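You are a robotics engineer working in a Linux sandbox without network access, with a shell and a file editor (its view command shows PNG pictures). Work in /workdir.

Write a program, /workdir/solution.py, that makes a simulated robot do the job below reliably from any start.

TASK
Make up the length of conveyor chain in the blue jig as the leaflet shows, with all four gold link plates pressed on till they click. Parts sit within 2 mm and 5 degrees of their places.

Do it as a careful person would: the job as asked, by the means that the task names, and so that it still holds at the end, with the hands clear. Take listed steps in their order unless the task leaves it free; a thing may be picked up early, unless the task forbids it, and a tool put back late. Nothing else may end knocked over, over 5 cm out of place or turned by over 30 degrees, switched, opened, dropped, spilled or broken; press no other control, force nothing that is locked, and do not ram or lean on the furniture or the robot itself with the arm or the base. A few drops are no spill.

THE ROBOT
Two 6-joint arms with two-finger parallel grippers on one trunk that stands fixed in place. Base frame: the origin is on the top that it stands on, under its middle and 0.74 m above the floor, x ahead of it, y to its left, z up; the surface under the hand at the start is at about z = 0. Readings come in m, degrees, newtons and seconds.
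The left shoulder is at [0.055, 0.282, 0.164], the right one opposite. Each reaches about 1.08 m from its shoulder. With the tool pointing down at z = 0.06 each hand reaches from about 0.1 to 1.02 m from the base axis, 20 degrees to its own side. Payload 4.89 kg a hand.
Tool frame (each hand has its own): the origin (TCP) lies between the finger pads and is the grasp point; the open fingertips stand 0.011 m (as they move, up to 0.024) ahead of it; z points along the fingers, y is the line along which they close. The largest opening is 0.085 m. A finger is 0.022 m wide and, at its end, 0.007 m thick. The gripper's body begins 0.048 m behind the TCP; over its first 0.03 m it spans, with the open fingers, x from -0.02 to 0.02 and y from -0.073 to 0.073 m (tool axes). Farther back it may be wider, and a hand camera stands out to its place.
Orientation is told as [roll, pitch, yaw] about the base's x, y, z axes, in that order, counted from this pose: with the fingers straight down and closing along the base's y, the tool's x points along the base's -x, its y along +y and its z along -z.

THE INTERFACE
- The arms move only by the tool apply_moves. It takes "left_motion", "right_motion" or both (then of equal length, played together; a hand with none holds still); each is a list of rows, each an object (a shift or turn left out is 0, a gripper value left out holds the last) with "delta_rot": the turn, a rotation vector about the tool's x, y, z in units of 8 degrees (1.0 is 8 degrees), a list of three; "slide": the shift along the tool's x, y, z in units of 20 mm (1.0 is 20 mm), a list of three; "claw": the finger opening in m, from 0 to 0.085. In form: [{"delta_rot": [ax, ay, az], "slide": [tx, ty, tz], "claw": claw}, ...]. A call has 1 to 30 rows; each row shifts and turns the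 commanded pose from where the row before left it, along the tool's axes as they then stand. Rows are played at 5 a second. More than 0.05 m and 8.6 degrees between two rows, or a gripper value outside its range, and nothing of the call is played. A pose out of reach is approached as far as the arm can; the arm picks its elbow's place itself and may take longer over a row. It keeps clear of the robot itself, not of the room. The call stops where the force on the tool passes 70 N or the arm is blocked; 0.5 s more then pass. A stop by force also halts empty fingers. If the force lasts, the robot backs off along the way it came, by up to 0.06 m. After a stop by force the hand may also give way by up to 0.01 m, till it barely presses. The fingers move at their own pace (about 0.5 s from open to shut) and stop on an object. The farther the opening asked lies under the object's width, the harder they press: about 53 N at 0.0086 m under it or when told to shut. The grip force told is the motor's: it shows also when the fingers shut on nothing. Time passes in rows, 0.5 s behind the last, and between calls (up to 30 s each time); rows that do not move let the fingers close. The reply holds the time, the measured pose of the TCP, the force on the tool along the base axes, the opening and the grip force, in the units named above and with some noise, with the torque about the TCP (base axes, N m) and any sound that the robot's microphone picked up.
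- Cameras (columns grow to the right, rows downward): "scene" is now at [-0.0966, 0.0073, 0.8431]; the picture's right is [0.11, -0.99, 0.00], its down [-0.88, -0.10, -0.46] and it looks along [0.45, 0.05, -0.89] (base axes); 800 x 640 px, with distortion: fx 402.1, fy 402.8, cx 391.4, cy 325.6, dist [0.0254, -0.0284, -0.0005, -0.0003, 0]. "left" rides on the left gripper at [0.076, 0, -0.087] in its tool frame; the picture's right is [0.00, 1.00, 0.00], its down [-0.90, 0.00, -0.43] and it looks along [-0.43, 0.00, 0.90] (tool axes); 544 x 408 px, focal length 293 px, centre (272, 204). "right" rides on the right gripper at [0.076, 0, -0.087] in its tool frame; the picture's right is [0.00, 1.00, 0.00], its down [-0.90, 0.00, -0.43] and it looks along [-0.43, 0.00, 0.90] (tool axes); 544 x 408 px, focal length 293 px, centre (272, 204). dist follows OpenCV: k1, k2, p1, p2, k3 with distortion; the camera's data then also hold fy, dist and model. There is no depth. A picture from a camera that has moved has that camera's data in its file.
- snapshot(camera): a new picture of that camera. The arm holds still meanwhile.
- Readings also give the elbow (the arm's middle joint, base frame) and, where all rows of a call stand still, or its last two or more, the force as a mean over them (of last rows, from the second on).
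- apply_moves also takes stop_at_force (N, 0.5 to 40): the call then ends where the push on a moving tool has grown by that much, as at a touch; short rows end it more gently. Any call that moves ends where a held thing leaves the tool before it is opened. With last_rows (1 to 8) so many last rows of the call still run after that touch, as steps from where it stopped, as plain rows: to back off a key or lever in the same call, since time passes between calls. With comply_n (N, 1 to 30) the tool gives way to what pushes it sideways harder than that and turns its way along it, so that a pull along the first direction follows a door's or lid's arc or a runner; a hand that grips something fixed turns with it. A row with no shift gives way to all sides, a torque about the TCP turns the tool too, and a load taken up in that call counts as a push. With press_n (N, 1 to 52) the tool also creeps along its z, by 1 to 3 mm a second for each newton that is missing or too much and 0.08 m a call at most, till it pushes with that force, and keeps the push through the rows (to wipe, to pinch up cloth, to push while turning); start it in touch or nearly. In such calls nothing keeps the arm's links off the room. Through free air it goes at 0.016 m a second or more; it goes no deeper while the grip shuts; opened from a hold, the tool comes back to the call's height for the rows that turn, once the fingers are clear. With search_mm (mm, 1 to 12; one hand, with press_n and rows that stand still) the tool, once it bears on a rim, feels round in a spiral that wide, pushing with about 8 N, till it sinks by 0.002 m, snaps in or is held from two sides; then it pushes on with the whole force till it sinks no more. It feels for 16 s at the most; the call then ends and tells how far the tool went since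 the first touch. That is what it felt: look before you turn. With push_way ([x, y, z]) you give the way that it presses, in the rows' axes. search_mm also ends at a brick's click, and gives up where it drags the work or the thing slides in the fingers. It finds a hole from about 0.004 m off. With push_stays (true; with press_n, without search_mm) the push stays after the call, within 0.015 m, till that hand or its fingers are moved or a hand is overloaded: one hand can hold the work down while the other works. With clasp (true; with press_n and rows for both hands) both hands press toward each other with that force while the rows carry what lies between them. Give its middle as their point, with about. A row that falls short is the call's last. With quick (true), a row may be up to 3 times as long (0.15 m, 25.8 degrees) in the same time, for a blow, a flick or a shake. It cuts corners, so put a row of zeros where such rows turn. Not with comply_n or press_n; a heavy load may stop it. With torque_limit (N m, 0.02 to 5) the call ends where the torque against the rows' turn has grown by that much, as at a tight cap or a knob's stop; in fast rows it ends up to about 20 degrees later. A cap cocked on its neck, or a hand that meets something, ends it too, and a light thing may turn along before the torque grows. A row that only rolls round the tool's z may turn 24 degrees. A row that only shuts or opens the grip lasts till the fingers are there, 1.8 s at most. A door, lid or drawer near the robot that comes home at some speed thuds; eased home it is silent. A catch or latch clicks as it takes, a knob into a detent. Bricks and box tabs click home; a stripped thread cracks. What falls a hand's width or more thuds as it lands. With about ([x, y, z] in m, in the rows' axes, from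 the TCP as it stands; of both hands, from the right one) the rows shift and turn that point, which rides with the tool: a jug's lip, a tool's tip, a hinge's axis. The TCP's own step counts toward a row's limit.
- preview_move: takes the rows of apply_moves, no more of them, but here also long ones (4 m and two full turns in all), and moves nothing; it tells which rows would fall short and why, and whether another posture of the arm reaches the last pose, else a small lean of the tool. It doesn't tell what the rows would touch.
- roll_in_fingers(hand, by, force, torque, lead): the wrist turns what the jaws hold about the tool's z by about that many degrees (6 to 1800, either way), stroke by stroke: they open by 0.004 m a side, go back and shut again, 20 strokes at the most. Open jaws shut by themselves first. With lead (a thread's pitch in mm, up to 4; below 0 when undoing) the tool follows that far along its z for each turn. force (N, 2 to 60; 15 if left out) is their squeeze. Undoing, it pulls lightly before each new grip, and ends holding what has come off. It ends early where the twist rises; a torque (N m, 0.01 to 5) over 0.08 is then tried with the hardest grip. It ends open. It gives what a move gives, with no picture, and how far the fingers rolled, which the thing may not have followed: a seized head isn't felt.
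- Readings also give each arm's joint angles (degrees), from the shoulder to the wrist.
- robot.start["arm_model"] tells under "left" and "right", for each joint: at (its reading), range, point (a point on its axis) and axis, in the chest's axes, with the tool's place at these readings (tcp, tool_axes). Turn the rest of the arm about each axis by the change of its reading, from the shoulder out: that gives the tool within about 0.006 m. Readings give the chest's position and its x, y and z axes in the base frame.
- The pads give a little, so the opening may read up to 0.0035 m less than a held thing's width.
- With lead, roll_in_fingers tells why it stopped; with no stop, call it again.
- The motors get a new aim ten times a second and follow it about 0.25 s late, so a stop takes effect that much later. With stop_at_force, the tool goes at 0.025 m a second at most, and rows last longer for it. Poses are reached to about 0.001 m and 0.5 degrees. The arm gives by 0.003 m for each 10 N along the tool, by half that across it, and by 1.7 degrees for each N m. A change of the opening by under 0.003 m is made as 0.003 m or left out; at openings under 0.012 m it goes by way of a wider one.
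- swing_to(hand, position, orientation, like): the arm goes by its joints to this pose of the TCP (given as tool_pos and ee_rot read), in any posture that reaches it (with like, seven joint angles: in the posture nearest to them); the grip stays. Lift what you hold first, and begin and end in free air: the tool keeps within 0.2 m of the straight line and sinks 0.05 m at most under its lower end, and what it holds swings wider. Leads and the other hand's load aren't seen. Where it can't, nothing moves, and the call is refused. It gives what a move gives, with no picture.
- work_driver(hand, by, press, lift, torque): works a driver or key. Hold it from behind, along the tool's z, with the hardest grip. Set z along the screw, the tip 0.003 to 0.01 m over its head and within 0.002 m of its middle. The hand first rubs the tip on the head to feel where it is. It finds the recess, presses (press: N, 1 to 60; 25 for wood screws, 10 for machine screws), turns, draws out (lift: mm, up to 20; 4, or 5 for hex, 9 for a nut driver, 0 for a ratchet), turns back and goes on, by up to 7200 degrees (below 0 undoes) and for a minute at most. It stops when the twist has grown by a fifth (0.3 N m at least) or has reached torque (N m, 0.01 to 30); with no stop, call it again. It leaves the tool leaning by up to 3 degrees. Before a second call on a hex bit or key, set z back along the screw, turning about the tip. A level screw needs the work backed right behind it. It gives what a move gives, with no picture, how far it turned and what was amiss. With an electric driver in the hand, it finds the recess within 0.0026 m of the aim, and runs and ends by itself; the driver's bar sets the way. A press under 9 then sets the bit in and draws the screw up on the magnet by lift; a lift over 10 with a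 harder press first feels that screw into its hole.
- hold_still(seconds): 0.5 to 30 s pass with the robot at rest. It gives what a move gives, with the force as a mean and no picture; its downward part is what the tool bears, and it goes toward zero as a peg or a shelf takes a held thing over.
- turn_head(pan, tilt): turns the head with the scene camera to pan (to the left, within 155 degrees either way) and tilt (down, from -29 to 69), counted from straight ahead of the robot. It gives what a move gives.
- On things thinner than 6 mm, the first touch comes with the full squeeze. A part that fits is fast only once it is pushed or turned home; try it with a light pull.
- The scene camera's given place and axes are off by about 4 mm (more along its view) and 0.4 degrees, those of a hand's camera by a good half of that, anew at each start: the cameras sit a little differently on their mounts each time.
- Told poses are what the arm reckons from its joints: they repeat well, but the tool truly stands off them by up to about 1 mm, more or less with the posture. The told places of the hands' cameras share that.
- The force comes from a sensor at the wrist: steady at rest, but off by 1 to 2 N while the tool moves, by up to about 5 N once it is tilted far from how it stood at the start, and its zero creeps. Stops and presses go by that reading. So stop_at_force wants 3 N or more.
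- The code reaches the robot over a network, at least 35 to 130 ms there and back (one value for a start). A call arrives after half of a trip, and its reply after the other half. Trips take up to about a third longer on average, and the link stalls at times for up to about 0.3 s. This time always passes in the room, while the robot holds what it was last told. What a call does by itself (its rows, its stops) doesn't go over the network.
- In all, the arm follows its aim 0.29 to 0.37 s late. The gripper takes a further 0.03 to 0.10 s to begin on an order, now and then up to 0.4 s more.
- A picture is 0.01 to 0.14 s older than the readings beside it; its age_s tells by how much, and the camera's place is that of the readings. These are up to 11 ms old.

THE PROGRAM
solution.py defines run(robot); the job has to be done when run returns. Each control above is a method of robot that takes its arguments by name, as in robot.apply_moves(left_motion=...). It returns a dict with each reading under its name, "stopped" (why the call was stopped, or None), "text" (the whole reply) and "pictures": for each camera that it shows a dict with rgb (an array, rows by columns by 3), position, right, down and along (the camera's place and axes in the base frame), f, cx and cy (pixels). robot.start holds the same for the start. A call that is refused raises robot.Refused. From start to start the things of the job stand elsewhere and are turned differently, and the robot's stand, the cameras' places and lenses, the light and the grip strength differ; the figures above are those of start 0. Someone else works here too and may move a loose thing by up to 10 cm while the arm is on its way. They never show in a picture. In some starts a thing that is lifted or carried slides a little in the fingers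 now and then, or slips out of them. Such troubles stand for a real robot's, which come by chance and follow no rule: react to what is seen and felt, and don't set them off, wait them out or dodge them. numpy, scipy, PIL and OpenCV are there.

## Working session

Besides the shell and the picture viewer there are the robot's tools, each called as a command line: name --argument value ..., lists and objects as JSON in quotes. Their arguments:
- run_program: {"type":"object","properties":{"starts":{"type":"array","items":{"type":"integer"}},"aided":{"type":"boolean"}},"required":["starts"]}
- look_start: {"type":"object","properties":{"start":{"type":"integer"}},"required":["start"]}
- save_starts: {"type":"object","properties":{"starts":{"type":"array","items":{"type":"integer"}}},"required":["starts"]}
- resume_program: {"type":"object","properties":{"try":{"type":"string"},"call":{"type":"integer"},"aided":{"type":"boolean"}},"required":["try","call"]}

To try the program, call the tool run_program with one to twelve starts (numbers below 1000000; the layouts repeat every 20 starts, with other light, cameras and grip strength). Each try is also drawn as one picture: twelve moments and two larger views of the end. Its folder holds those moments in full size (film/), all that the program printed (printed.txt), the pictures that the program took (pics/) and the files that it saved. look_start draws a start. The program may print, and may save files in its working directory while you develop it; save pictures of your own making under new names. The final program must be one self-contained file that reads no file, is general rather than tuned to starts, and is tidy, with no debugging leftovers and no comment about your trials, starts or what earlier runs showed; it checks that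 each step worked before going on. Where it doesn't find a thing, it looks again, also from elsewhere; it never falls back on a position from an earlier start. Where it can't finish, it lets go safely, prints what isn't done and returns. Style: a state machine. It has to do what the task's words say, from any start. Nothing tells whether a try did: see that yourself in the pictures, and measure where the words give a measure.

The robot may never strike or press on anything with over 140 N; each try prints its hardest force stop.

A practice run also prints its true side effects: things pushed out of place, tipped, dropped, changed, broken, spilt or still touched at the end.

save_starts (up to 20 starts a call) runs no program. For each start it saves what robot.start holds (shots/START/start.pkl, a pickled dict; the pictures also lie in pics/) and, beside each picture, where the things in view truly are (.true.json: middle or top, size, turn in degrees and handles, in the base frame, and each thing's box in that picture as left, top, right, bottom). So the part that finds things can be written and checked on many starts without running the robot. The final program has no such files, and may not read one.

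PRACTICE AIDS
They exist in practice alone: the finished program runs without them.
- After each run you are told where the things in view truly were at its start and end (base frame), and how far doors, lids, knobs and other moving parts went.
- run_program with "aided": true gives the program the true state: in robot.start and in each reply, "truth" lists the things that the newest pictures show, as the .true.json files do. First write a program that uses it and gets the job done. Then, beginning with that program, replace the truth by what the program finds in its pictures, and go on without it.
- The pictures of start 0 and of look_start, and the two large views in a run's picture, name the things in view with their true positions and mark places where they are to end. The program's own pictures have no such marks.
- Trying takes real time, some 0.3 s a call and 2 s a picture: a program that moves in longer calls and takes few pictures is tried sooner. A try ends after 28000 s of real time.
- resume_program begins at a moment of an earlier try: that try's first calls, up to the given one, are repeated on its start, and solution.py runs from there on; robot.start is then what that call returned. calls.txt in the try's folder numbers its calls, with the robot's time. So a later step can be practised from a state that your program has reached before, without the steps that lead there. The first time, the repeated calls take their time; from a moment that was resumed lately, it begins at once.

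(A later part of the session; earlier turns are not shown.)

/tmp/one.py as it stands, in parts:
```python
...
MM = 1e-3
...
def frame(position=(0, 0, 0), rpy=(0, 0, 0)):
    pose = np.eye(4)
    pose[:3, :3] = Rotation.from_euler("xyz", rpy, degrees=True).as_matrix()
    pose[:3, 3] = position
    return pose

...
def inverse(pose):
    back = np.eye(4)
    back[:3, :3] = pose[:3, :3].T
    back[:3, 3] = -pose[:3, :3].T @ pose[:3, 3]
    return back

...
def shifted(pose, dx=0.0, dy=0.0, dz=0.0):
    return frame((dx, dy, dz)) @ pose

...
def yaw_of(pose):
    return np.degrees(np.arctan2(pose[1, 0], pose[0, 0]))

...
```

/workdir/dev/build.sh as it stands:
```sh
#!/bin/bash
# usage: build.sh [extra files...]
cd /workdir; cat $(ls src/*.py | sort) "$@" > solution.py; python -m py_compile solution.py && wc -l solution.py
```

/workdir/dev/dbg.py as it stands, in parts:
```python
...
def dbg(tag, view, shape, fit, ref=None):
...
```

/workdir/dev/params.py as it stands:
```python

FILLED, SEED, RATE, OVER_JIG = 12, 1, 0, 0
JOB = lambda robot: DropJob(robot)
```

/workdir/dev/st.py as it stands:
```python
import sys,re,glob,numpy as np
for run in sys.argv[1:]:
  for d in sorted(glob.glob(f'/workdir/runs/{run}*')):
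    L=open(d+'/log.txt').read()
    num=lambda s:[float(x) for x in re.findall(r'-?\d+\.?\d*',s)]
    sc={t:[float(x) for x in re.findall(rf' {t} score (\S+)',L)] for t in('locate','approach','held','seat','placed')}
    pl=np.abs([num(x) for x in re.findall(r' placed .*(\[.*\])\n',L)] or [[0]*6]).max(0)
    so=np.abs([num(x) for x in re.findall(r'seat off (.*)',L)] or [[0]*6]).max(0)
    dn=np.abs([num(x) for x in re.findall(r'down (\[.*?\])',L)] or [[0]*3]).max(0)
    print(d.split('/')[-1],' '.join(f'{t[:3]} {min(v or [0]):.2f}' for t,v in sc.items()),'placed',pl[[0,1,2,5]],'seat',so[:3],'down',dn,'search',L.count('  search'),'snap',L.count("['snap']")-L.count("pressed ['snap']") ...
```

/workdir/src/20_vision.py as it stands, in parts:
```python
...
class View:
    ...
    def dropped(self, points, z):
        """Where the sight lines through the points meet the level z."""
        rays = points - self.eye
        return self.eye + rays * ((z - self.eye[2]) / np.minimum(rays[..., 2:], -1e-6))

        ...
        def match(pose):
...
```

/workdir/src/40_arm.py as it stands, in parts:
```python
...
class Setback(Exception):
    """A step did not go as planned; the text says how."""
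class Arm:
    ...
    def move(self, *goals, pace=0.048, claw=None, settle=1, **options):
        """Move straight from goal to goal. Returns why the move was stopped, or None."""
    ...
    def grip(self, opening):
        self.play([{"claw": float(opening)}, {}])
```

run_program --starts '[106,107,108,109,110,111,112,113,114,115,116,117]'

```text
start 106: the program ran to its end; ended at 705 s after 442 calls; force stops 0; side effects: none; picture: runs/041_start106/film.png
truly, at the start (base frame, m): roller link middle [0.415, 0.251, 0.014], turned 5.0 degrees; roller link middle [0.317, 0.293, 0.014], turned -26.0 degrees; roller link middle [0.602, 0.339, 0.014], turned 35.0 degrees; roller link middle [0.279, 0.493, 0.014], turned -149.0 degrees; roller link middle [0.464, 0.364, 0.014], turned 135.0 degrees; carrier link middle [0.191, 0.049, 0.02], turned -31.0 degrees; pin link middle [0.411, -0.329, 0.02], turned -95.0 degrees; carrier link middle [0.438, -0.21, 0.02], turned -62.0 degrees; pin link middle [0.375, -0.429, 0.02], turned -156.0 degrees; link plate middle [0.502, 0.081, 0.016], turned -8.0 degrees; link plate middle [0.495, 0.023, 0.016], turned -8.0 degrees; link plate middle [0.487, -0.034, 0.016], turned -8.0 degrees; link plate middle [0.479, -0.092, 0.016], turned -8.0 degrees; leaflet middle [0.671, -0.009, 0.133], turned -94.0 degrees; plate rest middle [0.491, -0.006, 0.007], turned -98.0 degrees
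truly, at the end (base frame, m): roller link middle [0.31, 0.103, 0.03], turned 90.0 degrees; roller link middle [0.31, 0.167, 0.03], turned 90.0 degrees; roller link middle [0.311, -0.024, 0.03], turned -90.0 degrees; roller link middle [0.31, -0.087, 0.03], turned 89.0 degrees; roller link middle [0.31, 0.04, 0.03], turned 90.0 degrees; carrier link middle [0.333, 0.135, 0.032], turned -90.0 degrees; pin link middle [0.31, 0.071, 0.032], turned -90.0 degrees; carrier link middle [0.333, 0.008, 0.032], turned -90.0 degrees; pin link middle [0.311, -0.056, 0.032], turned -90.0 degrees; link plate middle [0.31, 0.135, 0.047], turned -90.0 degrees; link plate middle [0.31, 0.071, 0.047], turned -90.0 degrees; link plate middle [0.31, 0.008, 0.047], turned -90.0 degrees; link plate middle [0.311, -0.056, 0.047], turned -90.0 degrees
pin link 1: stopped in row 5 (right hand): the held thing left the tool; the commanded pose is now t
LOST at [ 409.9 -329.2  105.5] 208.2
The chain is made up, with all four plates clicked on.

start 107: the program ran to its end; ended at 820 s after 495 calls; force stops 0; side effects: none; picture: runs/041_start107/film.png
truly, at the start (base frame, m): roller link middle [0.369, 0.454, 0.014], turned -90.0 degrees; roller link middle [0.137, 0.167, 0.014], turned -9.0 degrees; roller link middle [0.357, 0.298, 0.014], turned -122.0 degrees; roller link middle [0.186, 0.245, 0.014], turned 70.0 degrees; roller link middle [0.418, 0.311, 0.014], turned -105.0 degrees; carrier link middle [0.188, -0.038, 0.02], turned 155.0 degrees; pin link middle [0.417, -0.278, 0.02], turned -161.0 degrees; carrier link middle [0.287, -0.222, 0.02], turned 155.0 degrees; pin link middle [0.416, -0.419, 0.02], turned -155.0 degrees; link plate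 middle [0.479, 0.199, 0.016], turned -1.0 degrees; link plate middle [0.478, 0.141, 0.016], turned -1.0 degrees; link plate middle [0.478, 0.083, 0.016], turned -1.0 degrees; link plate middle [0.477, 0.025, 0.016], turned -1.0 degrees; leaflet middle [0.646, 0.114, 0.133], turned -85.0 degrees; plate rest middle [0.478, 0.112, 0.007], turned -91.0 degrees
truly, at the end (base frame, m): roller link middle [0.31, -0.087, 0.03], turned -91.0 degrees; roller link middle [0.31, 0.104, 0.03], turned -89.0 degrees; roller link middle [0.311, 0.04, 0.03], turned -91.0 degrees; roller link middle [0.31, 0.167, 0.03], turned 90.0 degrees; roller link middle [0.311, -0.023, 0.03], turned -90.0 degrees; carrier link middle [0.333, 0.135, 0.032], turned -90.0 degrees; pin link middle [0.311, 0.072, 0.032], turned -90.0 degrees; carrier link middle [0.333, 0.008, 0.032], turned -90.0 degrees; pin link middle [0.311, -0.055, 0.032], turned -90.0 degrees; link plate middle [0.311, -0.055, 0.047], turned 90.0 degrees; link plate middle [0.31, 0.135, 0.047], turned 90.0 degrees; link plate middle [0.311, 0.072, 0.047], turned 90.0 degrees; link plate middle [0.311, 0.008, 0.047], turned 90.0 degrees
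roller link 1: the fingers did not get hold of it
roller link 5: stopped in row 5 (left hand): the held thing left the tool; the commanded pose is now
LOST at [368.  453.9  90.3] 509.6
roller link 5: stopped in row 13 (left hand): the held thing left the tool; the commanded pose is no
LOST at [448.3 235.2  90.5] 545.1
The chain is made up, with all four plates clicked on.

start 108: the program ran to its end; ended at 791 s after 459 calls; force stops 0; side effects: none; picture: runs/041_start108/film.png
truly, at the start (base frame, m): roller link middle [0.432, 0.191, 0.014], turned -26.0 degrees; roller link middle [0.181, 0.079, 0.014], turned 152.0 degrees; roller link middle [0.555, 0.383, 0.014], turned -144.0 degrees; roller link middle [0.079, 0.195, 0.014], turned -92.0 degrees; roller link middle [0.25, 0.364, 0.014], turned -45.0 degrees; carrier link middle [0.404, -0.202, 0.02], turned -65.0 degrees; pin link middle [0.392, -0.321, 0.02], turned 108.0 degrees; carrier link middle [0.204, -0.228, 0.02], turned 133.0 degrees; pin link middle [0.264, -0.309, 0.02], turned 170.0 degrees; link plate middle [0.491, 0.063, 0.016], turned -14.0 degrees; link plate middle [0.477, 0.007, 0.016], turned -14.0 degrees; link plate middle [0.462, -0.05, 0.016], turned -14.0 degrees; link plate middle [0.448, -0.106, 0.016], turned -14.0 degrees; leaflet middle [0.675, 0.028, 0.133], turned -90.0 degrees; plate rest middle [0.469, -0.021, 0.007], turned -104.0 degrees
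truly, at the end (base frame, m): roller link middle [0.31, 0.167, 0.03], turned -90.0 degrees; roller link middle [0.31, 0.103, 0.03], turned 90.0 degrees; roller link middle [0.31, -0.087, 0.03], turned 90.0 degrees; roller link middle [0.31, 0.039, 0.03], turned -91.0 degrees; roller link middle [0.311, -0.024, 0.03], turned -89.0 degrees; carrier link middle [0.333, 0.135, 0.032], turned -90.0 degrees; pin link middle [0.311, 0.071, 0.032], turned 90.0 degrees; carrier link middle [0.333, 0.008, 0.032], turned -89.0 degrees; pin link middle [0.311, -0.056, 0.032], turned -90.0 degrees; link plate middle [0.31, 0.135, 0.047], turned -90.0 degrees; link plate middle [0.311, 0.071, 0.047], turned -90.0 degrees; link plate middle [0.31, 0.008, 0.047], turned -90.0 degrees; link plate middle [0.311, -0.056, 0.047], turned -90.0 degrees
pin link 1: it is no longer where it was
The chain is made up, with all four plates clicked on.

start 109: the program ran to its end; ended at 715 s after 441 calls; force stops 0; side effects: none; picture: runs/041_start109/film.png
truly, at the start (base frame, m): roller link middle [0.19, 0.142, 0.014], turned -61.0 degrees; roller link middle [0.505, 0.333, 0.014], turned 38.0 degrees; roller link middle [0.146, 0.27, 0.014], turned -143.0 degrees; roller link middle [0.481, 0.159, 0.014], turned -146.0 degrees; roller link middle [0.345, 0.37, 0.014], turned 108.0 degrees; carrier link middle [0.214, -0.346, 0.02], turned 106.0 degrees; pin link middle [0.402, -0.249, 0.02], turned 102.0 degrees; carrier link middle [0.208, 0.023, 0.02], turned 75.0 degrees; pin link middle [0.294, -0.246, 0.02], turned -145.0 degrees; link plate middle [0.475, 0.072, 0.016], turned 3.0 degrees; link plate middle [0.478, 0.014, 0.016], turned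 3.0 degrees; link plate middle [0.481, -0.044, 0.016], turned 3.0 degrees; link plate middle [0.484, -0.102, 0.016], turned 3.0 degrees; leaflet middle [0.665, -0.033, 0.133], turned -92.0 degrees; plate rest middle [0.479, -0.015, 0.007], turned -87.0 degrees
truly, at the end (base frame, m): roller link middle [0.31, 0.167, 0.03], turned -90.0 degrees; roller link middle [0.31, -0.087, 0.03], turned 89.0 degrees; roller link middle [0.311, 0.04, 0.03], turned -91.0 degrees; roller link middle [0.31, 0.104, 0.03], turned -88.0 degrees; roller link middle [0.311, -0.023, 0.03], turned 89.0 degrees; carrier link middle [0.333, 0.008, 0.032], turned -90.0 degrees; pin link middle [0.311, -0.055, 0.032], turned 90.0 degrees; carrier link middle [0.333, 0.135, 0.032], turned -90.0 degrees; pin link middle [0.311, 0.072, 0.032], turned -90.0 degrees; link plate middle [0.31, 0.135, 0.047], turned 90.0 degrees; link plate middle [0.311, 0.072, 0.047], turned 90.0 degrees; link plate middle [0.311, 0.008, 0.047], turned 90.0 degrees; link plate middle [0.311, -0.055, 0.047], turned 90.0 degrees
The chain is made up, with all four plates clicked on.

start 110: the program ran to its end; ended at 687 s after 435 calls; force stops 0; side effects: none; picture: runs/041_start110/film.png
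truly, at the start (base frame, m): roller link middle [0.058, 0.139, 0.014], turned -113.0 degrees; roller link middle [0.368, 0.204, 0.014], turned 64.0 degrees; roller link middle [0.572, 0.238, 0.014], turned 97.0 degrees; roller link middle [0.438, 0.232, 0.014], turned 42.0 degrees; roller link middle [0.123, 0.208, 0.014], turned 116.0 degrees; carrier link middle [0.147, -0.242, 0.02], turned 12.0 degrees; pin link middle [0.37, -0.207, 0.02], turned 104.0 degrees; carrier link middle [0.335, -0.331, 0.02], turned 170.0 degrees; link plate middle [0.438, 0.043, 0.016], turned 0.0 degrees; link plate middle [0.438, -0.015, 0.016], turned 0.0 degrees; link plate middle [0.438, -0.073, 0.016], turned 0.0 degrees; link plate middle [0.437, -0.131, 0.016], turned 0.0 degrees; leaflet middle [0.643, -0.058, 0.133], turned -86.0 degrees; plate rest middle [0.438, -0.044, 0.007], turned -90.0 degrees
truly, at the end (base frame, m): roller link middle [0.26, -0.01, 0.03], turned -90.0 degrees; roller link middle [0.26, 0.117, 0.03], turned 90.0 degrees; roller link middle [0.26, -0.137, 0.03], turned 89.0 degrees; roller link middle [0.261, -0.073, 0.03], turned 90.0 degrees; roller link middle [0.261, 0.054, 0.03], turned 90.0 degrees; carrier link middle [0.283, 0.086, 0.032], turned -90.0 degrees; pin link middle [0.261, 0.022, 0.032], turned 90.0 degrees; carrier link middle [0.283, -0.041, 0.032], turned -90.0 degrees; pin link middle [0.26, -0.105, 0.032], turned -90.0 degrees; link plate middle [0.26, 0.086, 0.047], turned 90.0 degrees; link plate middle [0.261, 0.022, 0.047], turned 90.0 degrees; link plate middle [0.261, -0.041, 0.047], turned 90.0 degrees; link plate middle [0.26, -0.105, 0.047], turned 90.0 degrees
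The chain is made up, with all four plates clicked on.

start 111: the program ran to its end; ended at 925 s after 551 calls; force stops 0; side effects: none; picture: runs/041_start111/film.png
truly, at the start (base frame, m): roller link middle [0.284, 0.181, 0.014], turned 64.0 degrees; roller link middle [0.13, -0.039, 0.014], turned -137.0 degrees; roller link middle [0.443, 0.074, 0.014], turned 127.0 degrees; roller link middle [0.09, 0.145, 0.014], turned -16.0 degrees; roller link middle [0.324, 0.339, 0.014], turned -46.0 degrees; carrier link middle [0.145, -0.219, 0.02], turned -105.0 degrees; carrier link middle [0.376, -0.274, 0.02], turned 95.0 degrees; pin link middle [0.436, -0.377, 0.02], turned 118.0 degrees; link plate middle [0.442, -0.022, 0.016], turned -5.0 degrees; link plate middle [0.437, -0.079, 0.016], turned -5.0 degrees; link plate middle [0.432, -0.137, 0.016], turned -5.0 degrees; link plate middle [0.427, -0.195, 0.016], turned -5.0 degrees; leaflet middle [0.638, -0.02, 0.133], turned -84.0 degrees; plate rest middle [0.435, -0.108, 0.007], turned -95.0 degrees
truly, at the end (base frame, m): roller link middle [0.26, 0.067, 0.03], turned 90.0 degrees; roller link middle [0.26, 0.004, 0.03], turned 90.0 degrees; roller link middle [0.26, -0.06, 0.03], turned 90.0 degrees; roller link middle [0.26, -0.124, 0.03], turned -90.0 degrees; roller link middle [0.26, -0.187, 0.03], turned -91.0 degrees; carrier link middle [0.283, 0.035, 0.032], turned -90.0 degrees; pin link middle [0.261, -0.156, 0.032], turned -90.0 degrees; carrier link middle [0.283, -0.092, 0.032], turned -90.0 degrees; pin link middle [0.26, -0.028, 0.032], turned 90.0 degrees; link plate middle [0.26, 0.035, 0.047], turned 90.0 degrees; link plate middle [0.26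, -0.028, 0.047], turned 90.0 degrees; link plate middle [0.26, -0.091, 0.047], turned 90.0 degrees; link plate middle [0.261, -0.156, 0.047], turned 90.0 degrees
carrier link 2: stopped in row 13 (left hand): the held thing left the tool; the commanded pose is n
LOST at [ 330.8 -187.4  106.9] 193.7
carrier link 2: stopped in row 11 (right hand): the held thing left the tool; the commanded pose is
LOST at [ 334.8 -130.7  107.6] 240.7
carrier link 2: set down, to be taken anew
pin link 1: it is no longer where it was
link plate 1: stopped in row 14 (right hand): the held thing left the tool; the commanded pose is no
LOST at [262.3  39.1  98.5] 675.6
link plate 1: drawn aside, to be taken from there
The chain is made up, with all four plates clicked on.

start 112: the program ran to its end; ended at 716 s after 430 calls; force stops 0; side effects: none; picture: runs/041_start112/film.png
truly, at the start (base frame, m): roller link middle [0.223, -0.042, 0.014], turned -136.0 degrees; roller link middle [0.262, 0.237, 0.014], turned -88.0 degrees; roller link middle [0.398, 0.188, 0.014], turned -150.0 degrees; roller link middle [0.455, 0.334, 0.014], turned -32.0 degrees; roller link middle [0.178, 0.133, 0.014], turned -53.0 degrees; carrier link middle [0.209, -0.129, 0.02], turned 96.0 degrees; pin link middle [0.194, -0.216, 0.02], turned 146.0 degrees; carrier link middle [0.32, -0.309, 0.02], turned 2.0 degrees; pin link middle [0.088, -0.206, 0.02], turned 53.0 degrees; link plate middle [0.446, 0.007, 0.016], turned 3.0 degrees; link plate middle [0.449, -0.051, 0.016], turned 3.0 degrees; link plate middle [0.452, -0.109, 0.016], turned 3.0 degrees; link plate middle [0.454, -0.167, 0.016], turned 3.0 degrees; leaflet middle [0.624, -0.053, 0.133], turned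 -90.0 degrees; plate rest middle [0.45, -0.08, 0.007], turned -87.0 degrees
truly, at the end (base frame, m): roller link middle [0.31, 0.067, 0.03], turned -90.0 degrees; roller link middle [0.31, -0.124, 0.03], turned -90.0 degrees; roller link middle [0.311, -0.06, 0.03], turned 90.0 degrees; roller link middle [0.31, -0.187, 0.03], turned -91.0 degrees; roller link middle [0.311, 0.003, 0.03], turned -90.0 degrees; carrier link middle [0.333, 0.035, 0.032], turned -90.0 degrees; pin link middle [0.311, -0.029, 0.032], turned -90.0 degrees; carrier link middle [0.333, -0.092, 0.032], turned -90.0 degrees; pin link middle [0.31, -0.156, 0.032], turned 90.0 degrees; link plate middle [0.311, 0.035, 0.047], turned -90.0 degrees; link plate middle [0.311, -0.029, 0.047], turned -90.0 degrees; link plate middle [0.311, -0.092, 0.047], turned -90.0 degrees; link plate middle [0.31, -0.156, 0.047], turned -90.0 degrees
The chain is made up, with all four plates clicked on.

start 113: the program ran to its end; ended at 1064 s after 624 calls; force stops 0; side effects: none; picture: runs/041_start113/film.png
truly, at the start (base frame, m): roller link middle [0.367, 0.217, 0.014], turned 112.0 degrees; roller link middle [0.359, 0.335, 0.014], turned 88.0 degrees; roller link middle [0.19, 0.295, 0.014], turned 91.0 degrees; roller link middle [0.062, 0.149, 0.014], turned -106.0 degrees; carrier link middle [0.214, -0.262, 0.02], turned 171.0 degrees; pin link middle [0.385, -0.253, 0.02], turned 108.0 degrees; carrier link middle [0.543, -0.392, 0.02], turned 13.0 degrees; pin link middle [0.331, -0.409, 0.02], turned 73.0 degrees; link plate middle [0.439, 0.075, 0.016], turned -7.0 degrees; link plate middle [0.432, 0.018, 0.016], turned -7.0 degrees; link plate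 middle [0.425, -0.04, 0.016], turned -7.0 degrees; link plate middle [0.418, -0.098, 0.016], turned -7.0 degrees; leaflet middle [0.626, 0.054, 0.133], turned -81.0 degrees; plate rest middle [0.429, -0.011, 0.007], turned -97.0 degrees
truly, at the end (base frame, m): roller link middle [0.26, 0.117, 0.03], turned 90.0 degrees; roller link middle [0.26, -0.074, 0.03], turned 92.0 degrees; roller link middle [0.259, -0.01, 0.03], turned 90.0 degrees; roller link middle [0.26, 0.054, 0.03], turned -90.0 degrees; roller link middle [0.26, -0.137, 0.03], turned -90.0 degrees; carrier link middle [0.283, 0.086, 0.032], turned -90.0 degrees; pin link middle [0.26, 0.022, 0.032], turned 89.0 degrees; carrier link middle [0.282, -0.042, 0.032], turned -90.0 degrees; pin link middle [0.26, -0.105, 0.032], turned 90.0 degrees; link plate middle [0.26, 0.086, 0.047], turned 90.0 degrees; link plate middle [0.26, 0.022, 0.047], turned 89.0 degrees; link plate middle [0.26, -0.042, 0.047], turned 90.0 degrees; link plate middle [0.26, -0.105, 0.047], turned 90.0 degrees
ool; the commanded pose is now t
LOST at [ 330.7 -409.   105.9] 296.3
link plate 3: stopped in row 11 (right hand): the held thing left the tool; the commanded pose is no
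LOST at [286.8 -37.6  87.5] 645.6
link plate 3: set down, to be taken anew
link plate 3: it has not clicked
link plate 3: set down, to be taken anew
link plate 3: set down, to be taken anew
link plate 4: stopped in row 4 (right hand): the held thing left the tool; the commanded pose is now
LOST at [419.1 -91.   86.5] 926.5
link plate 4: it does not lie where it seemed to
The chain is made up, with all four plates clicked on.

start 114: the program ran to its end; ended at 728 s after 438 calls; force stops 0; side effects: none; picture: runs/041_start114/film.png
truly, at the start (base frame, m): roller link middle [0.341, 0.261, 0.014], turned -81.0 degrees; roller link middle [0.448, 0.194, 0.014], turned 10.0 degrees; roller link middle [0.333, 0.397, 0.014], turned -61.0 degrees; roller link middle [0.179, 0.068, 0.014], turned -110.0 degrees; carrier link middle [0.202, -0.12, 0.02], turned 12.0 degrees; pin link middle [0.276, -0.318, 0.02], turned -145.0 degrees; carrier link middle [0.167, -0.352, 0.02], turned 70.0 degrees; pin link middle [0.431, -0.239, 0.02], turned -83.0 degrees; link plate middle [0.502, 0.057, 0.016], turned -13.0 degrees; link plate middle [0.489, 0.001, 0.016], turned -13.0 degrees; link plate middle [0.476, -0.056, 0.016], turned -13.0 degrees; link plate middle [0.462, -0.112, 0.016], turned -13.0 degrees; leaflet middle [0.688, -0.033, 0.133], turned -95.0 degrees; plate rest middle [0.482, -0.027, 0.007], turned -103.0 degrees
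truly, at the end (base frame, m): roller link middle [0.31, -0.06, 0.03], turned -91.0 degrees; roller link middle [0.31, 0.004, 0.03], turned -89.0 degrees; roller link middle [0.311, -0.187, 0.03], turned -91.0 degrees; roller link middle [0.311, -0.124, 0.03], turned -90.0 degrees; roller link middle [0.31, 0.067, 0.03], turned -89.0 degrees; carrier link middle [0.333, 0.035, 0.032], turned -90.0 degrees; pin link middle [0.311, -0.155, 0.032], turned -90.0 degrees; carrier link middle [0.333, -0.092, 0.032], turned -90.0 degrees; pin link middle [0.311, -0.028, 0.032], turned -90.0 degrees; link plate middle [0.311, -0.155, 0.047], turned -90.0 degrees; link plate middle [0.31, 0.035, 0.047], turned -90.0 degrees; link plate middle [0.311, -0.028, 0.047], turned 90.0 degrees; link plate middle [0.31, -0.092, 0.047], turned 90.0 degrees
The chain is made up, with all four plates clicked on.

start 115: the program ran to its end; ended at 701 s after 446 calls; force stops 0; side effects: none; picture: runs/041_start115/film.png
truly, at the start (base frame, m): roller link middle [0.291, 0.233, 0.014], turned 142.0 degrees; roller link middle [0.116, 0.24, 0.014], turned -58.0 degrees; roller link middle [0.397, 0.158, 0.014], turned -24.0 degrees; roller link middle [0.389, 0.338, 0.014], turned 8.0 degrees; roller link middle [0.366, 0.228, 0.014], turned 118.0 degrees; carrier link middle [0.349, -0.297, 0.02], turned 156.0 degrees; pin link middle [0.193, -0.253, 0.02], turned -80.0 degrees; carrier link middle [0.468, -0.249, 0.02], turned -144.0 degrees; pin link middle [0.376, -0.188, 0.02], turned 67.0 degrees; link plate middle [0.405, 0.077, 0.016], turned 0.0 degrees; link plate middle [0.405, 0.019, 0.016], turned 0.0 degrees; link plate middle [0.405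, -0.039, 0.016], turned 0.0 degrees; link plate middle [0.405, -0.097, 0.016], turned 0.0 degrees; leaflet middle [0.631, 0.056, 0.133], turned -95.0 degrees; plate rest middle [0.405, -0.01, 0.007], turned -90.0 degrees
truly, at the end (base frame, m): roller link middle [0.26, 0.117, 0.03], turned 90.0 degrees; roller link middle [0.26, -0.073, 0.03], turned -89.0 degrees; roller link middle [0.26, 0.054, 0.03], turned -90.0 degrees; roller link middle [0.261, -0.137, 0.03], turned -91.0 degrees; roller link middle [0.26, -0.009, 0.03], turned 90.0 degrees; carrier link middle [0.283, -0.041, 0.032], turned -91.0 degrees; pin link middle [0.261, -0.105, 0.032], turned -90.0 degrees; carrier link middle [0.283, 0.086, 0.032], turned -90.0 degrees; pin link middle [0.26, 0.022, 0.032], turned 90.0 degrees; link plate middle [0.26, 0.086, 0.047], turned 90.0 degrees; link plate middle [0.26, 0.022, 0.047], turned 90.0 degrees; link plate middle [0.26, -0.041, 0.047], turned 89.0 degrees; link plate middle [0.261, -0.105, 0.047], turned 90.0 degrees
roller link 4: stopped in row 5 (right hand): the held thing left the tool; the commanded pose is no
LOST at [115.8 239.8  90.9] 403.1
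The chain is made up, with all four plates clicked on.

start 116: the program ran to its end; ended at 635 s after 417 calls; force stops 0; side effects: none; picture: runs/041_start116/film.png
truly, at the start (base frame, m): roller link middle [0.375, 0.14, 0.014], turned 68.0 degrees; roller link middle [0.121, 0.166, 0.014], turned 91.0 degrees; roller link middle [0.218, 0.187, 0.014], turned -61.0 degrees; roller link middle [0.476, 0.256, 0.014], turned 49.0 degrees; roller link middle [0.12, 0.013, 0.014], turned -126.0 degrees; carrier link middle [0.244, -0.378, 0.02], turned -92.0 degrees; pin link middle [0.112, -0.254, 0.02], turned -178.0 degrees; carrier link middle [0.426, -0.207, 0.02], turned -113.0 degrees; link plate middle [0.394, 0.061, 0.016], turned 2.0 degrees; link plate middle [0.396, 0.003, 0.016], turned 2.0 degrees; link plate middle [0.398, -0.055, 0.016], turned 2.0 degrees; link plate middle [0.4, -0.113, 0.016], turned 2.0 degrees; leaflet middle [0.621, -0.055, 0.133], turned -85.0 degrees; plate rest middle [0.397, -0.026, 0.007], turned -88.0 degrees
truly, at the end (base frame, m): roller link middle [0.26, -0.046, 0.03], turned 89.0 degrees; roller link middle [0.26, -0.173, 0.03], turned 92.0 degrees; roller link middle [0.259, -0.109, 0.03], turned -89.0 degrees; roller link middle [0.26, -0.237, 0.03], turned 89.0 degrees; roller link middle [0.26, 0.017, 0.03], turned -90.0 degrees; carrier link middle [0.283, -0.142, 0.032], turned -90.0 degrees; pin link middle [0.26, -0.078, 0.032], turned -90.0 degrees; carrier link middle [0.283, -0.015, 0.032], turned -90.0 degrees; pin link middle [0.261, -0.205, 0.032], turned -90.0 degrees; link plate middle [0.261, -0.205, 0.047], turned -90.0 degrees; link plate middle [0.26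, -0.014, 0.047], turned 90.0 degrees; link plate middle [0.26, -0.077, 0.047], turned 90.0 degrees; link plate middle [0.26, -0.141, 0.047], turned 90.0 degrees
The chain is made up, with all four plates clicked on.

start 117: the program ran to its end; ended at 719 s after 435 calls; force stops 0; side effects: none; picture: runs/041_start117/film.png
truly, at the start (base frame, m): roller link middle [0.21, 0.093, 0.014], turned -49.0 degrees; roller link middle [0.526, 0.123, 0.014], turned 87.0 degrees; roller link middle [0.435, 0.284, 0.014], turned 170.0 degrees; roller link middle [0.115, 0.062, 0.014], turned -140.0 degrees; roller link middle [0.224, 0.246, 0.014], turned -22.0 degrees; carrier link middle [0.249, -0.286, 0.02], turned 14.0 degrees; pin link middle [0.201, -0.199, 0.02], turned 138.0 degrees; carrier link middle [0.486, -0.209, 0.02], turned 11.0 degrees; pin link middle [0.214, -0.114, 0.02], turned -140.0 degrees; link plate middle [0.451, 0.16, 0.016], turned 1.0 degrees; link plate middle [0.452, 0.102, 0.016], turned 1.0 degrees; link plate middle [0.452, 0.044, 0.016], turned 1.0 degrees; link plate middle [0.453, -0.014, 0.016], turned 1.0 degrees; leaflet middle [0.676, 0.068, 0.133], turned -96.0 degrees; plate rest middle [0.452, 0.073, 0.007], turned -89.0 degrees
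truly, at the end (base frame, m): roller link middle [0.311, 0.103, 0.03], turned -90.0 degrees; roller link middle [0.311, -0.023, 0.03], turned 90.0 degrees; roller link middle [0.31, -0.087, 0.03], turned 90.0 degrees; roller link middle [0.31, 0.04, 0.03], turned 89.0 degrees; roller link middle [0.31, 0.167, 0.03], turned 90.0 degrees; carrier link middle [0.333, 0.008, 0.032], turned -90.0 degrees; pin link middle [0.311, -0.055, 0.032], turned 90.0 degrees; carrier link middle [0.333, 0.135, 0.032], turned -90.0 degrees; pin link middle [0.31, 0.072, 0.032], turned -90.0 degrees; link plate middle [0.31, 0.135, 0.047], turned 90.0 degrees; link plate middle [0.31, 0.072, 0.047], turned 90.0 degrees; link plate middle [0.311, -0.055, 0.047], turned 90.0 degrees; link plate middle [0.311, 0.008, 0.047], turned 90.0 degrees
The chain is made up, with all four plates clicked on.
```

```bash
cd /workdir; python dev/st.py 041 | cut -c1-230; grep -A16 "LOST at \[419" runs/041_start113/log.txt | cut -c1-330;  grep -A22 "LOST at \[262" runs/041_start111/log.txt | cut -c1-150
```

```text
041_start106 loc 0.80 app 0.83 hel 0.74 sea 0.73 pla 0.64 placed [0.39 0.51 0.4  0.32] seat [0.55 0.78 0.53] down [0.7  0.62 1.9 ] search 0 snap 4 press [28, 22, 28, 24]
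041_start107 loc 0.79 app 0.77 hel 0.66 sea 0.60 pla 0.62 placed [0.83 0.51 0.45 0.44] seat [0.58 0.57 1.07] down [0.63 0.73 2.59] search 1 snap 4 press [40, 32, 37, 29]
041_start108 loc 0.81 app 0.11 hel 0.73 sea 0.64 pla 0.67 placed [0.4  0.42 0.52 0.46] seat [0.78 0.35 0.74] down [0.88 0.75 1.7 ] search 0 snap 4 press [37, 38, 36, 20]
041_start109 loc 0.77 app 0.83 hel 0.69 sea 0.70 pla 0.64 placed [0.55 0.77 0.52 0.38] seat [0.61 0.66 0.55] down [0.61 0.53 1.3 ] search 0 snap 4 press [27, 37, 29, 23]
041_start110 loc 0.76 app 0.74 hel 0.67 sea 0.64 pla 0.63 placed [0.44 0.5  0.47 0.32] seat [0.42 0.53 0.9 ] down [0.76 0.67 2.35] search 0 snap 4 press [35, 27, 31, 22]
041_start111 loc 0.26 app 0.24 hel 0.73 sea 0.70 pla 0.66 placed [0.45 0.45 0.4  0.29] seat [0.42 0.41 0.71] down [0.72 0.61 2.23] search 0 snap 4 press [30, 36, 40, 34]
041_start112 loc 0.81 app 0.84 hel 0.77 sea 0.76 pla 0.71 placed [0.56 0.46 0.44 0.48] seat [0.59 0.42 0.44] down [0.66 0.73 3.49] search 1 snap 4 press [30, 28, 36, 20]
041_start113 loc 0.26 app 0.76 hel 0.67 sea 0.64 pla 0.63 placed [0.91 0.66 0.3  0.26] seat [0.61 0.54 0.66] down [0.91 0.76 3.14] search 1 snap 4 press [36, 21, 53, 31, 29]
041_start114 loc 0.80 app 0.81 hel 0.75 sea 0.72 pla 0.70 placed [0.41 0.45 0.3  0.44] seat [0.41 0.73 0.54] down [0.77 0.73 1.72] search 0 snap 4 press [20, 28, 39, 23]
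041_start115 loc 0.79 app 0.78 hel 0.68 sea 0.62 pla 0.61 placed [0.46 0.55 0.49 0.52] seat [0.95 0.56 0.58] down [0.78 0.84 2.16] search 0 snap 4 press [35, 29, 39, 23]
041_start116 loc 0.85 app 0.81 hel 0.74 sea 0.65 pla 0.72 placed [0.72 0.83 0.32 0.38] seat [0.45 0.43 0.65] down [1.01 0.98 1.22] search 0 snap 4 press [23, 23, 24, 24]
041_start117 loc 0.79 app 0.81 hel 0.71 sea 0.64 pla 0.66 placed [0.45 0.74 0.3  0.38] seat [0.45 0.49 0.68] down [1.08 0.79 2.23] search 0 snap 4 press [33, 32, 29, 30]
LOST at [419.1 -91.   86.5] 926.5
[928.7] survey link plate 4
[('lin', 423, -84, 0), ('lin', 307, -97, np.float64(-1.491779314642806)), ('lin', 441, 116, np.float64(-0.6268429916763754)), ('lin', 305, -140, np.float64(-1.3825010099182369)), ('lin', 419, -91, -1.5)]
[939.8] locate link plate 4
  #94 locate score 0.26 n 116 at [318.25 -59.29  13.89] yaw 88.7 tilt 0.0 
  #95 search score 0.00 n 0 at [0. 0. 0.] yaw 0.0 tilt 0.0 
  #96 search score 0.00 n 0 at [0. 0. 0.] yaw 0.0 tilt 0.0 
link plate 4: it does not lie where it seemed to
[982.6] survey link plate 4
[('lin', 423, -84, 0), ('lin', 307, -97, np.float64(-1.491779314642806)), ('lin', 441, 116, np.float64(-0.6281418911670733)), ('lin', 305, -140, np.float64(-1.3825010099182369)), ('lin', 419, -91, -1.5)]
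[991.6] locate link plate 4
  #97 locate score 0.98 n 116 at [415.68 -90.79  13.96] yaw -7.3 tilt 0.0 
  grip 0.1 right 0.023 0 None
  #98 approach score 0.97 n 116 at [416.   -90.57  14.04] yaw -7.3 tilt 0.0 [ 0.28  0.26  0.08  0.    0.   -0.08]
  gripped 0.0216 42.7 [-0.23 -0.2   0.31  0.01  0.1   0.17]
  #99 held score 0.86 n 97 at [ 260.   -104.95   63.63] yaw 90.1 tilt 0.2 [ 0.25 -0.04 -0.29 -0.04 -0.14  0.12]
  #100 seat score 0.71 n 564 at [259.34 -10.15   0.16] yaw -89.9 tilt 0.2 
LOST at [262.3  39.1  98.5] 675.6
[675.6] survey link plate 1
[('lin', 442, -146, 0), ('lin', 447, -87, 0), ('lin', 438, -205, 1), ('lin', 423, -223, np.float64(0.2647855821169056)), ('lin', 423, -22, np.float64(
[692.6] locate link plate 1
  #81 locate score 0.72 n 116 at [283.38  21.84  14.06] yaw 86.2 tilt 0.0 
  #82 search score 0.95 n 97 at [282.87  22.95  18.62] yaw 85.9 tilt 10.1 
  #83 search score 0.95 n 97 at [282.87  22.95  18.62] yaw 85.9 tilt 10.1 
  grip 80.0 right 0 0 None
  #84 approach score 0.98 n 79 at [283.    23.    18.58] yaw 85.8 tilt 10.1 [ 0.06 -0.13 -0.02 -0.03  0.   -0.02]
  touched [ 0.03  0.13  1.99 -0.16  0.14  0.2 ] [-0.6  0.2  1.1]
  dragged [-29.56   0.62   4.91  -0.16   0.14   0.2 ] [-2.8 -0.6  6.9]
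link plate 1: drawn aside, to be taken from there
[722.9] locate link plate 1
  #85 locate score 0.85 n 116 at [304.84  24.73  14.19] yaw 89.8 tilt 0.0 
  #86 search score 0.97 n 116 at [304.04  24.68  16.53] yaw 89.9 tilt 0.3 
  #87 search score 0.97 n 116 at [304.04  24.68  16.53] yaw 89.9 tilt 0.3 
  grip 0.1 right 0.023 0 None
  #88 approach score 0.96 n 116 at [304.23  24.64  16.46] yaw 89.9 tilt 0.3 [-0.04 -0.19 -0.06 -0.    0.01  0.  ]
  gripped 0.0216 54.7 [ 0.13 -0.73  0.43  0.13  0.05 -0.16]
  #89 held score 0.91 n 98 at [259.47  35.77  63.29] yaw 90.1 tilt 0.2 [ 0.07  0.08 -0.24 -0.01 -0.21 -0.02]
  #90 seat score 0.70 n 436 at [259.3  -59.46  -0.51] yaw -90.3 tilt 0.1 
  seat off [-0.16 -0.04 -0.71 -0.01  0.16 -0.29]
  mouth [-0.23  0.05  0.1   0.19 -0.16] down [ 0.17 -0.05  2.23] [-0.3 -0.8  1.8]
```

```bash
cd /workdir; cat > dev/m_near.py <<'E'

class DropJob(Job):
    def __init__(self, robot):
        super().__init__(robot)
        self.rng = np.random.default_rng(int(abs(sum(robot.start["left_tool_pos"]) + robot.start["pictures"]["scene"]["f"]) * 1e4) + SEED)
        self.dropped = set()

    def bring(self):
        key = (self.seat.kind, self.seat.number)
        nxt = super().bring()
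        if key in self.dropped or self.rng.random() > RATE:
            self.dropped.add(key)
            return nxt
        self.dropped.add(key)
        r, arm = self.rng, self.arm
        d, a = r.uniform(0.002, .04), r.uniform(0, 6.28)
        tool = shifted(arm.aim @ frame(rpy=(0, 0, r.uniform(-20, 20))), d * np.cos(a), d * np.sin(a))
        arm.move(tool)
        part = inverse(self.goal) @ arm.pose @ self.held
        print("  DROP", self.seat, part[:3, 3] / MM, round(yaw_of(part)))
        arm.grip(self.plan.grip.width + .012)
        raise Setback("test drop")


def run(robot):
    import contextlib
    with open("log.txt", "w") as log, contextlib.redirect_stdout(log):
        DropJob(robot).run()
    print(open("log.txt").read().splitlines()[-1][:80])
E
cat > dev/near.sh <<'E'
#!/bin/bash
echo -e "\nSEED, RATE = $1, $2" > /workdir/dev/params.py
/workdir/dev/build.sh dev/dbg.py dev/params.py dev/m_near.py
E
cat > dev/ev.py <<'E'
import sys,glob,re
AB={'it does not lie where it seemed to':'notfound','no hand has room to take it':'NOROOM','set down, to be taken anew':'set','drawn aside, to be taken from there':'drag','it is no longer where it was':'gone','the fingers did not get hold of it':'nohold','the fingers met something on the way down':'met','it has not clicked':'noclick','the fingers stopped short of it':'short'}
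for run in sys.argv[1:]:
  for d in sorted(glob.glob(f'/workdir/runs/{run}*')):
    print(d.split('/')[-1],end=': '); n=0
    for l in open(d+'/log.txt'):
        l=l.rstrip()
        m=re.match(r'  #(\d+)',l); n=m[1] if m else n
        if l.startswith('  DROP'): print(f'\n   #{n}',re.sub(r'\s+',' ',l[7:].replace(' link','').replace('link ','')),end=' > ')
        elif l.startswith('  !') and 'snap' not in l and 'sank' not in l and 'left the tool' not in l: print('<'+l[4:90]+'>',end=' ')
        elif re.match(r'[a-z ]+ \d: ',l) and 'test drop' not in l: t=l.split(': ',1)[1]; print(AB.get(t,'SLIP' if 'left the tool' in t else '"'+t[:40]+'"'),end=' ')
        elif l.startswith(('Not done','The chain')): print('\n  ',l[:60])
E
chmod +x dev/near.sh; dev/near.sh 1 0.4
```

```text
1967 solution.py
```

run_program --starts '[1,5,9,14]' --aided true

```text
start 1: the program ran to its end; ended at 955 s after 572 calls; force stops 0; side effects: none; picture: runs/042_start1/film.png
truly, at the start (base frame, m): roller link middle [0.37, 0.408, 0.014], turned 118.0 degrees; roller link middle [0.167, 0.185, 0.014], turned 86.0 degrees; roller link middle [0.172, 0.081, 0.014], turned 139.0 degrees; roller link middle [0.057, 0.242, 0.014], turned -32.0 degrees; roller link middle [0.475, 0.146, 0.014], turned 179.0 degrees; carrier link middle [0.224, -0.318, 0.02], turned -155.0 degrees; pin link middle [0.189, -0.061, 0.02], turned 101.0 degrees; carrier link middle [0.36, -0.378, 0.02], turned -86.0 degrees; pin link middle [0.445, -0.237, 0.02], turned -102.0 degrees; link plate middle [0.456, 0.064, 0.016], turned 7.0 degrees; link plate middle [0.464, 0.007, 0.016], turned 7.0 degrees; link plate middle [0.471, -0.051, 0.016], turned 7.0 degrees; link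 plate middle [0.478, -0.108, 0.016], turned 7.0 degrees; leaflet middle [0.695, 0.122, 0.133], turned -85.0 degrees; plate rest middle [0.467, -0.022, 0.007], turned -83.0 degrees
truly, at the end (base frame, m): roller link middle [0.31, -0.087, 0.03], turned -90.0 degrees; roller link middle [0.31, 0.167, 0.03], turned 90.0 degrees; roller link middle [0.31, 0.104, 0.03], turned 91.0 degrees; roller link middle [0.31, -0.024, 0.03], turned -90.0 degrees; roller link middle [0.31, 0.04, 0.03], turned -91.0 degrees; carrier link middle [0.333, 0.135, 0.032], turned -90.0 degrees; pin link middle [0.31, 0.072, 0.032], turned 90.0 degrees; carrier link middle [0.332, 0.008, 0.032], turned -90.0 degrees; pin link middle [0.31, -0.055, 0.032], turned -90.0 degrees; link plate middle [0.31, 0.135, 0.047], turned 90.0 degrees; link plate middle [0.31, 0.072, 0.047], turned 90.0 degrees; link plate middle [0.31, 0.008, 0.047], turned 90.0 degrees; link plate middle [0.31, -0.055, 0.047], turned 90.0 degrees
The chain is made up, with all four plates clicked on.

start 5: the program ran to its end; ended at 1467 s after 784 calls; force stops 0; side effects: none; picture: runs/042_start5/film.png
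truly, at the start (base frame, m): roller link middle [0.24, 0.053, 0.014], turned 128.0 degrees; roller link middle [0.21, 0.187, 0.014], turned -152.0 degrees; roller link middle [0.473, 0.255, 0.014], turned -148.0 degrees; roller link middle [0.148, 0.253, 0.014], turned 13.0 degrees; roller link middle [0.388, 0.488, 0.014], turned -87.0 degrees; carrier link middle [0.364, -0.254, 0.02], turned -168.0 degrees; pin link middle [0.202, -0.307, 0.02], turned 122.0 degrees; pin link middle [0.207, -0.081, 0.02], turned -28.0 degrees; link plate middle [0.479, 0.162, 0.016], turned -11.0 degrees; link plate middle [0.468, 0.105, 0.016], turned -11.0 degrees; link plate middle [0.458, 0.048, 0.016], turned -11.0 degrees; link plate middle [0.447, -0.009, 0.016], turned -11.0 degrees; leaflet middle [0.667, 0.052, 0.133], turned -88.0 degrees; plate rest middle [0.463, 0.077, 0.007], turned -101.0 degrees
truly, at the end (base frame, m): roller link middle [0.31, 0.103, 0.03], turned 91.0 degrees; roller link middle [0.31, 0.167, 0.03], turned -90.0 degrees; roller link middle [0.31, -0.024, 0.03], turned -89.0 degrees; roller link middle [0.31, 0.04, 0.03], turned -91.0 degrees; roller link middle [0.31, -0.087, 0.03], turned -91.0 degrees; carrier link middle [0.333, 0.135, 0.032], turned -90.0 degrees; pin link middle [0.31, -0.056, 0.032], turned 90.0 degrees; carrier link middle [0.333, 0.008, 0.032], turned -90.0 degrees; pin link middle [0.311, 0.071, 0.032], turned -90.0 degrees; link plate middle [0.31, -0.056, 0.047], turned -90.0 degrees; link plate middle [0.31, 0.135, 0.047], turned -90.0 degrees; link plate middle [0.311, 0.071, 0.047], turned -90.0 degrees; link plate middle [0.31, 0.008, 0.047], turned -90.0 degrees
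The chain is made up, with all four plates clicked on.

start 9: the program ran to its end; ended at 1280 s after 686 calls; force stops 0; side effects: none; picture: runs/042_start9/film.png
truly, at the start (base frame, m): roller link middle [0.19, 0.142, 0.014], turned -61.0 degrees; roller link middle [0.505, 0.333, 0.014], turned 38.0 degrees; roller link middle [0.146, 0.27, 0.014], turned -143.0 degrees; roller link middle [0.481, 0.159, 0.014], turned -146.0 degrees; roller link middle [0.345, 0.37, 0.014], turned 108.0 degrees; carrier link middle [0.214, -0.346, 0.02], turned 106.0 degrees; pin link middle [0.402, -0.249, 0.02], turned 102.0 degrees; carrier link middle [0.208, 0.023, 0.02], turned 75.0 degrees; pin link middle [0.294, -0.246, 0.02], turned -145.0 degrees; link plate middle [0.475, 0.072, 0.016], turned 3.0 degrees; link plate middle [0.478, 0.014, 0.016], turned 3.0 degrees; link plate middle [0.481, -0.044, 0.016], turned 3.0 degrees; link plate middle [0.484, -0.102, 0.016], turned 3.0 degrees; leaflet middle [0.665, -0.033, 0.133], turned -92.0 degrees; plate rest middle [0.479, -0.015, 0.007], turned -87.0 degrees
truly, at the end (base frame, m): roller link middle [0.31, 0.167, 0.03], turned -90.0 degrees; roller link middle [0.31, -0.087, 0.03], turned 89.0 degrees; roller link middle [0.311, 0.04, 0.03], turned -90.0 degrees; roller link middle [0.31, 0.104, 0.03], turned -89.0 degrees; roller link middle [0.31, -0.023, 0.03], turned 91.0 degrees; carrier link middle [0.333, 0.008, 0.032], turned -91.0 degrees; pin link middle [0.311, -0.055, 0.032], turned 90.0 degrees; carrier link middle [0.333, 0.135, 0.032], turned -90.0 degrees; pin link middle [0.311, 0.072, 0.032], turned -90.0 degrees; link plate middle [0.31, 0.136, 0.047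], turned 90.0 degrees; link plate middle [0.311, 0.072, 0.047], turned 90.0 degrees; link plate middle [0.31, 0.009, 0.047], turned 90.0 degrees; link plate middle [0.311, -0.055, 0.047], turned 90.0 degrees
The chain is made up, with all four plates clicked on.

start 14: the program ran to its end; ended at 1907 s after 864 calls; force stops 0; side effects: none; picture: runs/042_start14/film.png
truly, at the start (base frame, m): roller link middle [0.341, 0.261, 0.014], turned -81.0 degrees; roller link middle [0.448, 0.194, 0.014], turned 10.0 degrees; roller link middle [0.333, 0.397, 0.014], turned -61.0 degrees; roller link middle [0.155, 0.29, 0.014], turned -43.0 degrees; roller link middle [0.179, 0.068, 0.014], turned -110.0 degrees; carrier link middle [0.202, -0.12, 0.02], turned 12.0 degrees; pin link middle [0.276, -0.318, 0.02], turned -145.0 degrees; carrier link middle [0.167, -0.352, 0.02], turned 70.0 degrees; pin link middle [0.431, -0.239, 0.02], turned -83.0 degrees; link plate middle [0.502, 0.057, 0.016], turned -13.0 degrees; link plate middle [0.489, 0.001, 0.016], turned -13.0 degrees; link plate middle [0.476, -0.056, 0.016], turned -13.0 degrees; link plate middle [0.462, -0.112, 0.016], turned -13.0 degrees; leaflet middle [0.688, -0.033, 0.133], turned -95.0 degrees; plate rest middle [0.482, -0.027, 0.007], turned -103.0 degrees
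truly, at the end (base frame, m): roller link middle [0.31, -0.06, 0.03], turned -90.0 degrees; roller link middle [0.31, 0.004, 0.03], turned 89.0 degrees; roller link middle [0.31, -0.187, 0.03], turned -91.0 degrees; roller link middle [0.31, -0.123, 0.03], turned 91.0 degrees; roller link middle [0.31, 0.067, 0.03], turned -90.0 degrees; carrier link middle [0.333, 0.036, 0.032], turned -90.0 degrees; pin link middle [0.311, -0.155, 0.032], turned -90.0 degrees; carrier link middle [0.333, -0.092, 0.032], turned -90.0 degrees; pin link middle [0.31, -0.028, 0.032], turned 90.0 degrees; link plate middle [0.311, -0.155, 0.047], turned -90.0 degrees; link plate middle [0.311, 0.036, 0.047], turned -90.0 degrees; link plate middle [0.31, -0.028, 0.047], turned 90.0 degrees; link plate middle [0.31, -0.092, 0.047], turned 90.0 degrees
The chain is made up, with all four plates clicked on.
```

```bash
cd /workdir; python dev/ev.py 042
```

```text
042_start1: 
   #24 pin 1 [ 2.48 -1.24 52.13] 2 > set 
   #66 roller 5 [25.25 5.97 45.64] -9 > set 
   #78 plate 1 [ -3.03 -28.68 18.55] 12 > set 
   The chain is made up, with all four plates clicked on.
042_start14: 
   #12 carrier 1 [-12.59 -6.02 52.15] -3 > notfound set set 
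   #37 pin 1 [-10.3 -9.6 51.99] -4 > set 
   #55 roller 1 [ 6.76 28.69 47.11] -14 > notfound notfound 
   #69 roller 2 [-28.93 25.23 47.58] -8 > 
   #77 roller 3 [12.74 16.92 47.37] -7 > 
   #85 roller 4 [-9.99 -8.71 48.42] 5 > notfound gone notfound notfound notfound notfound set 
   #116 roller 5 [ 2.86 -13.1 46.32] -10 > 
   The chain is made up, with all four plates clicked on.
042_start5: 
   #12 carrier 1 [ 1.87 -4.15 52.07] -4 > 
   #22 carrier 2 [11.74 6.54 50.8 ] -3 > notfound set 
   #37 pin 1 [-13.04 15.37 52.44] 2 > 
   #47 pin 2 [-37.12 10.15 51.99] -16 > set 
   #59 roller 1 [ 0.78 -7.02 48.17] 3 > 
   #75 roller 3 [-3.4 27.02 48.15] 8 > notfound "there is no room to set it down" set nohold 
   #98 roller 5 [-14.6 -1.61 47. ] -14 > set 
   The chain is made up, with all four plates clicked on.
042_start9: SLIP set set 
   #40 pin 2 [10.31 1.49 51.71] 0 > set set 
   #56 roller 1 [ -4.93 -20.34 48.1 ] -5 > set 
   #92 plate 1 [35.8 -3.03 19.35] -18 > 
   The chain is made up, with all four plates clicked on.
```

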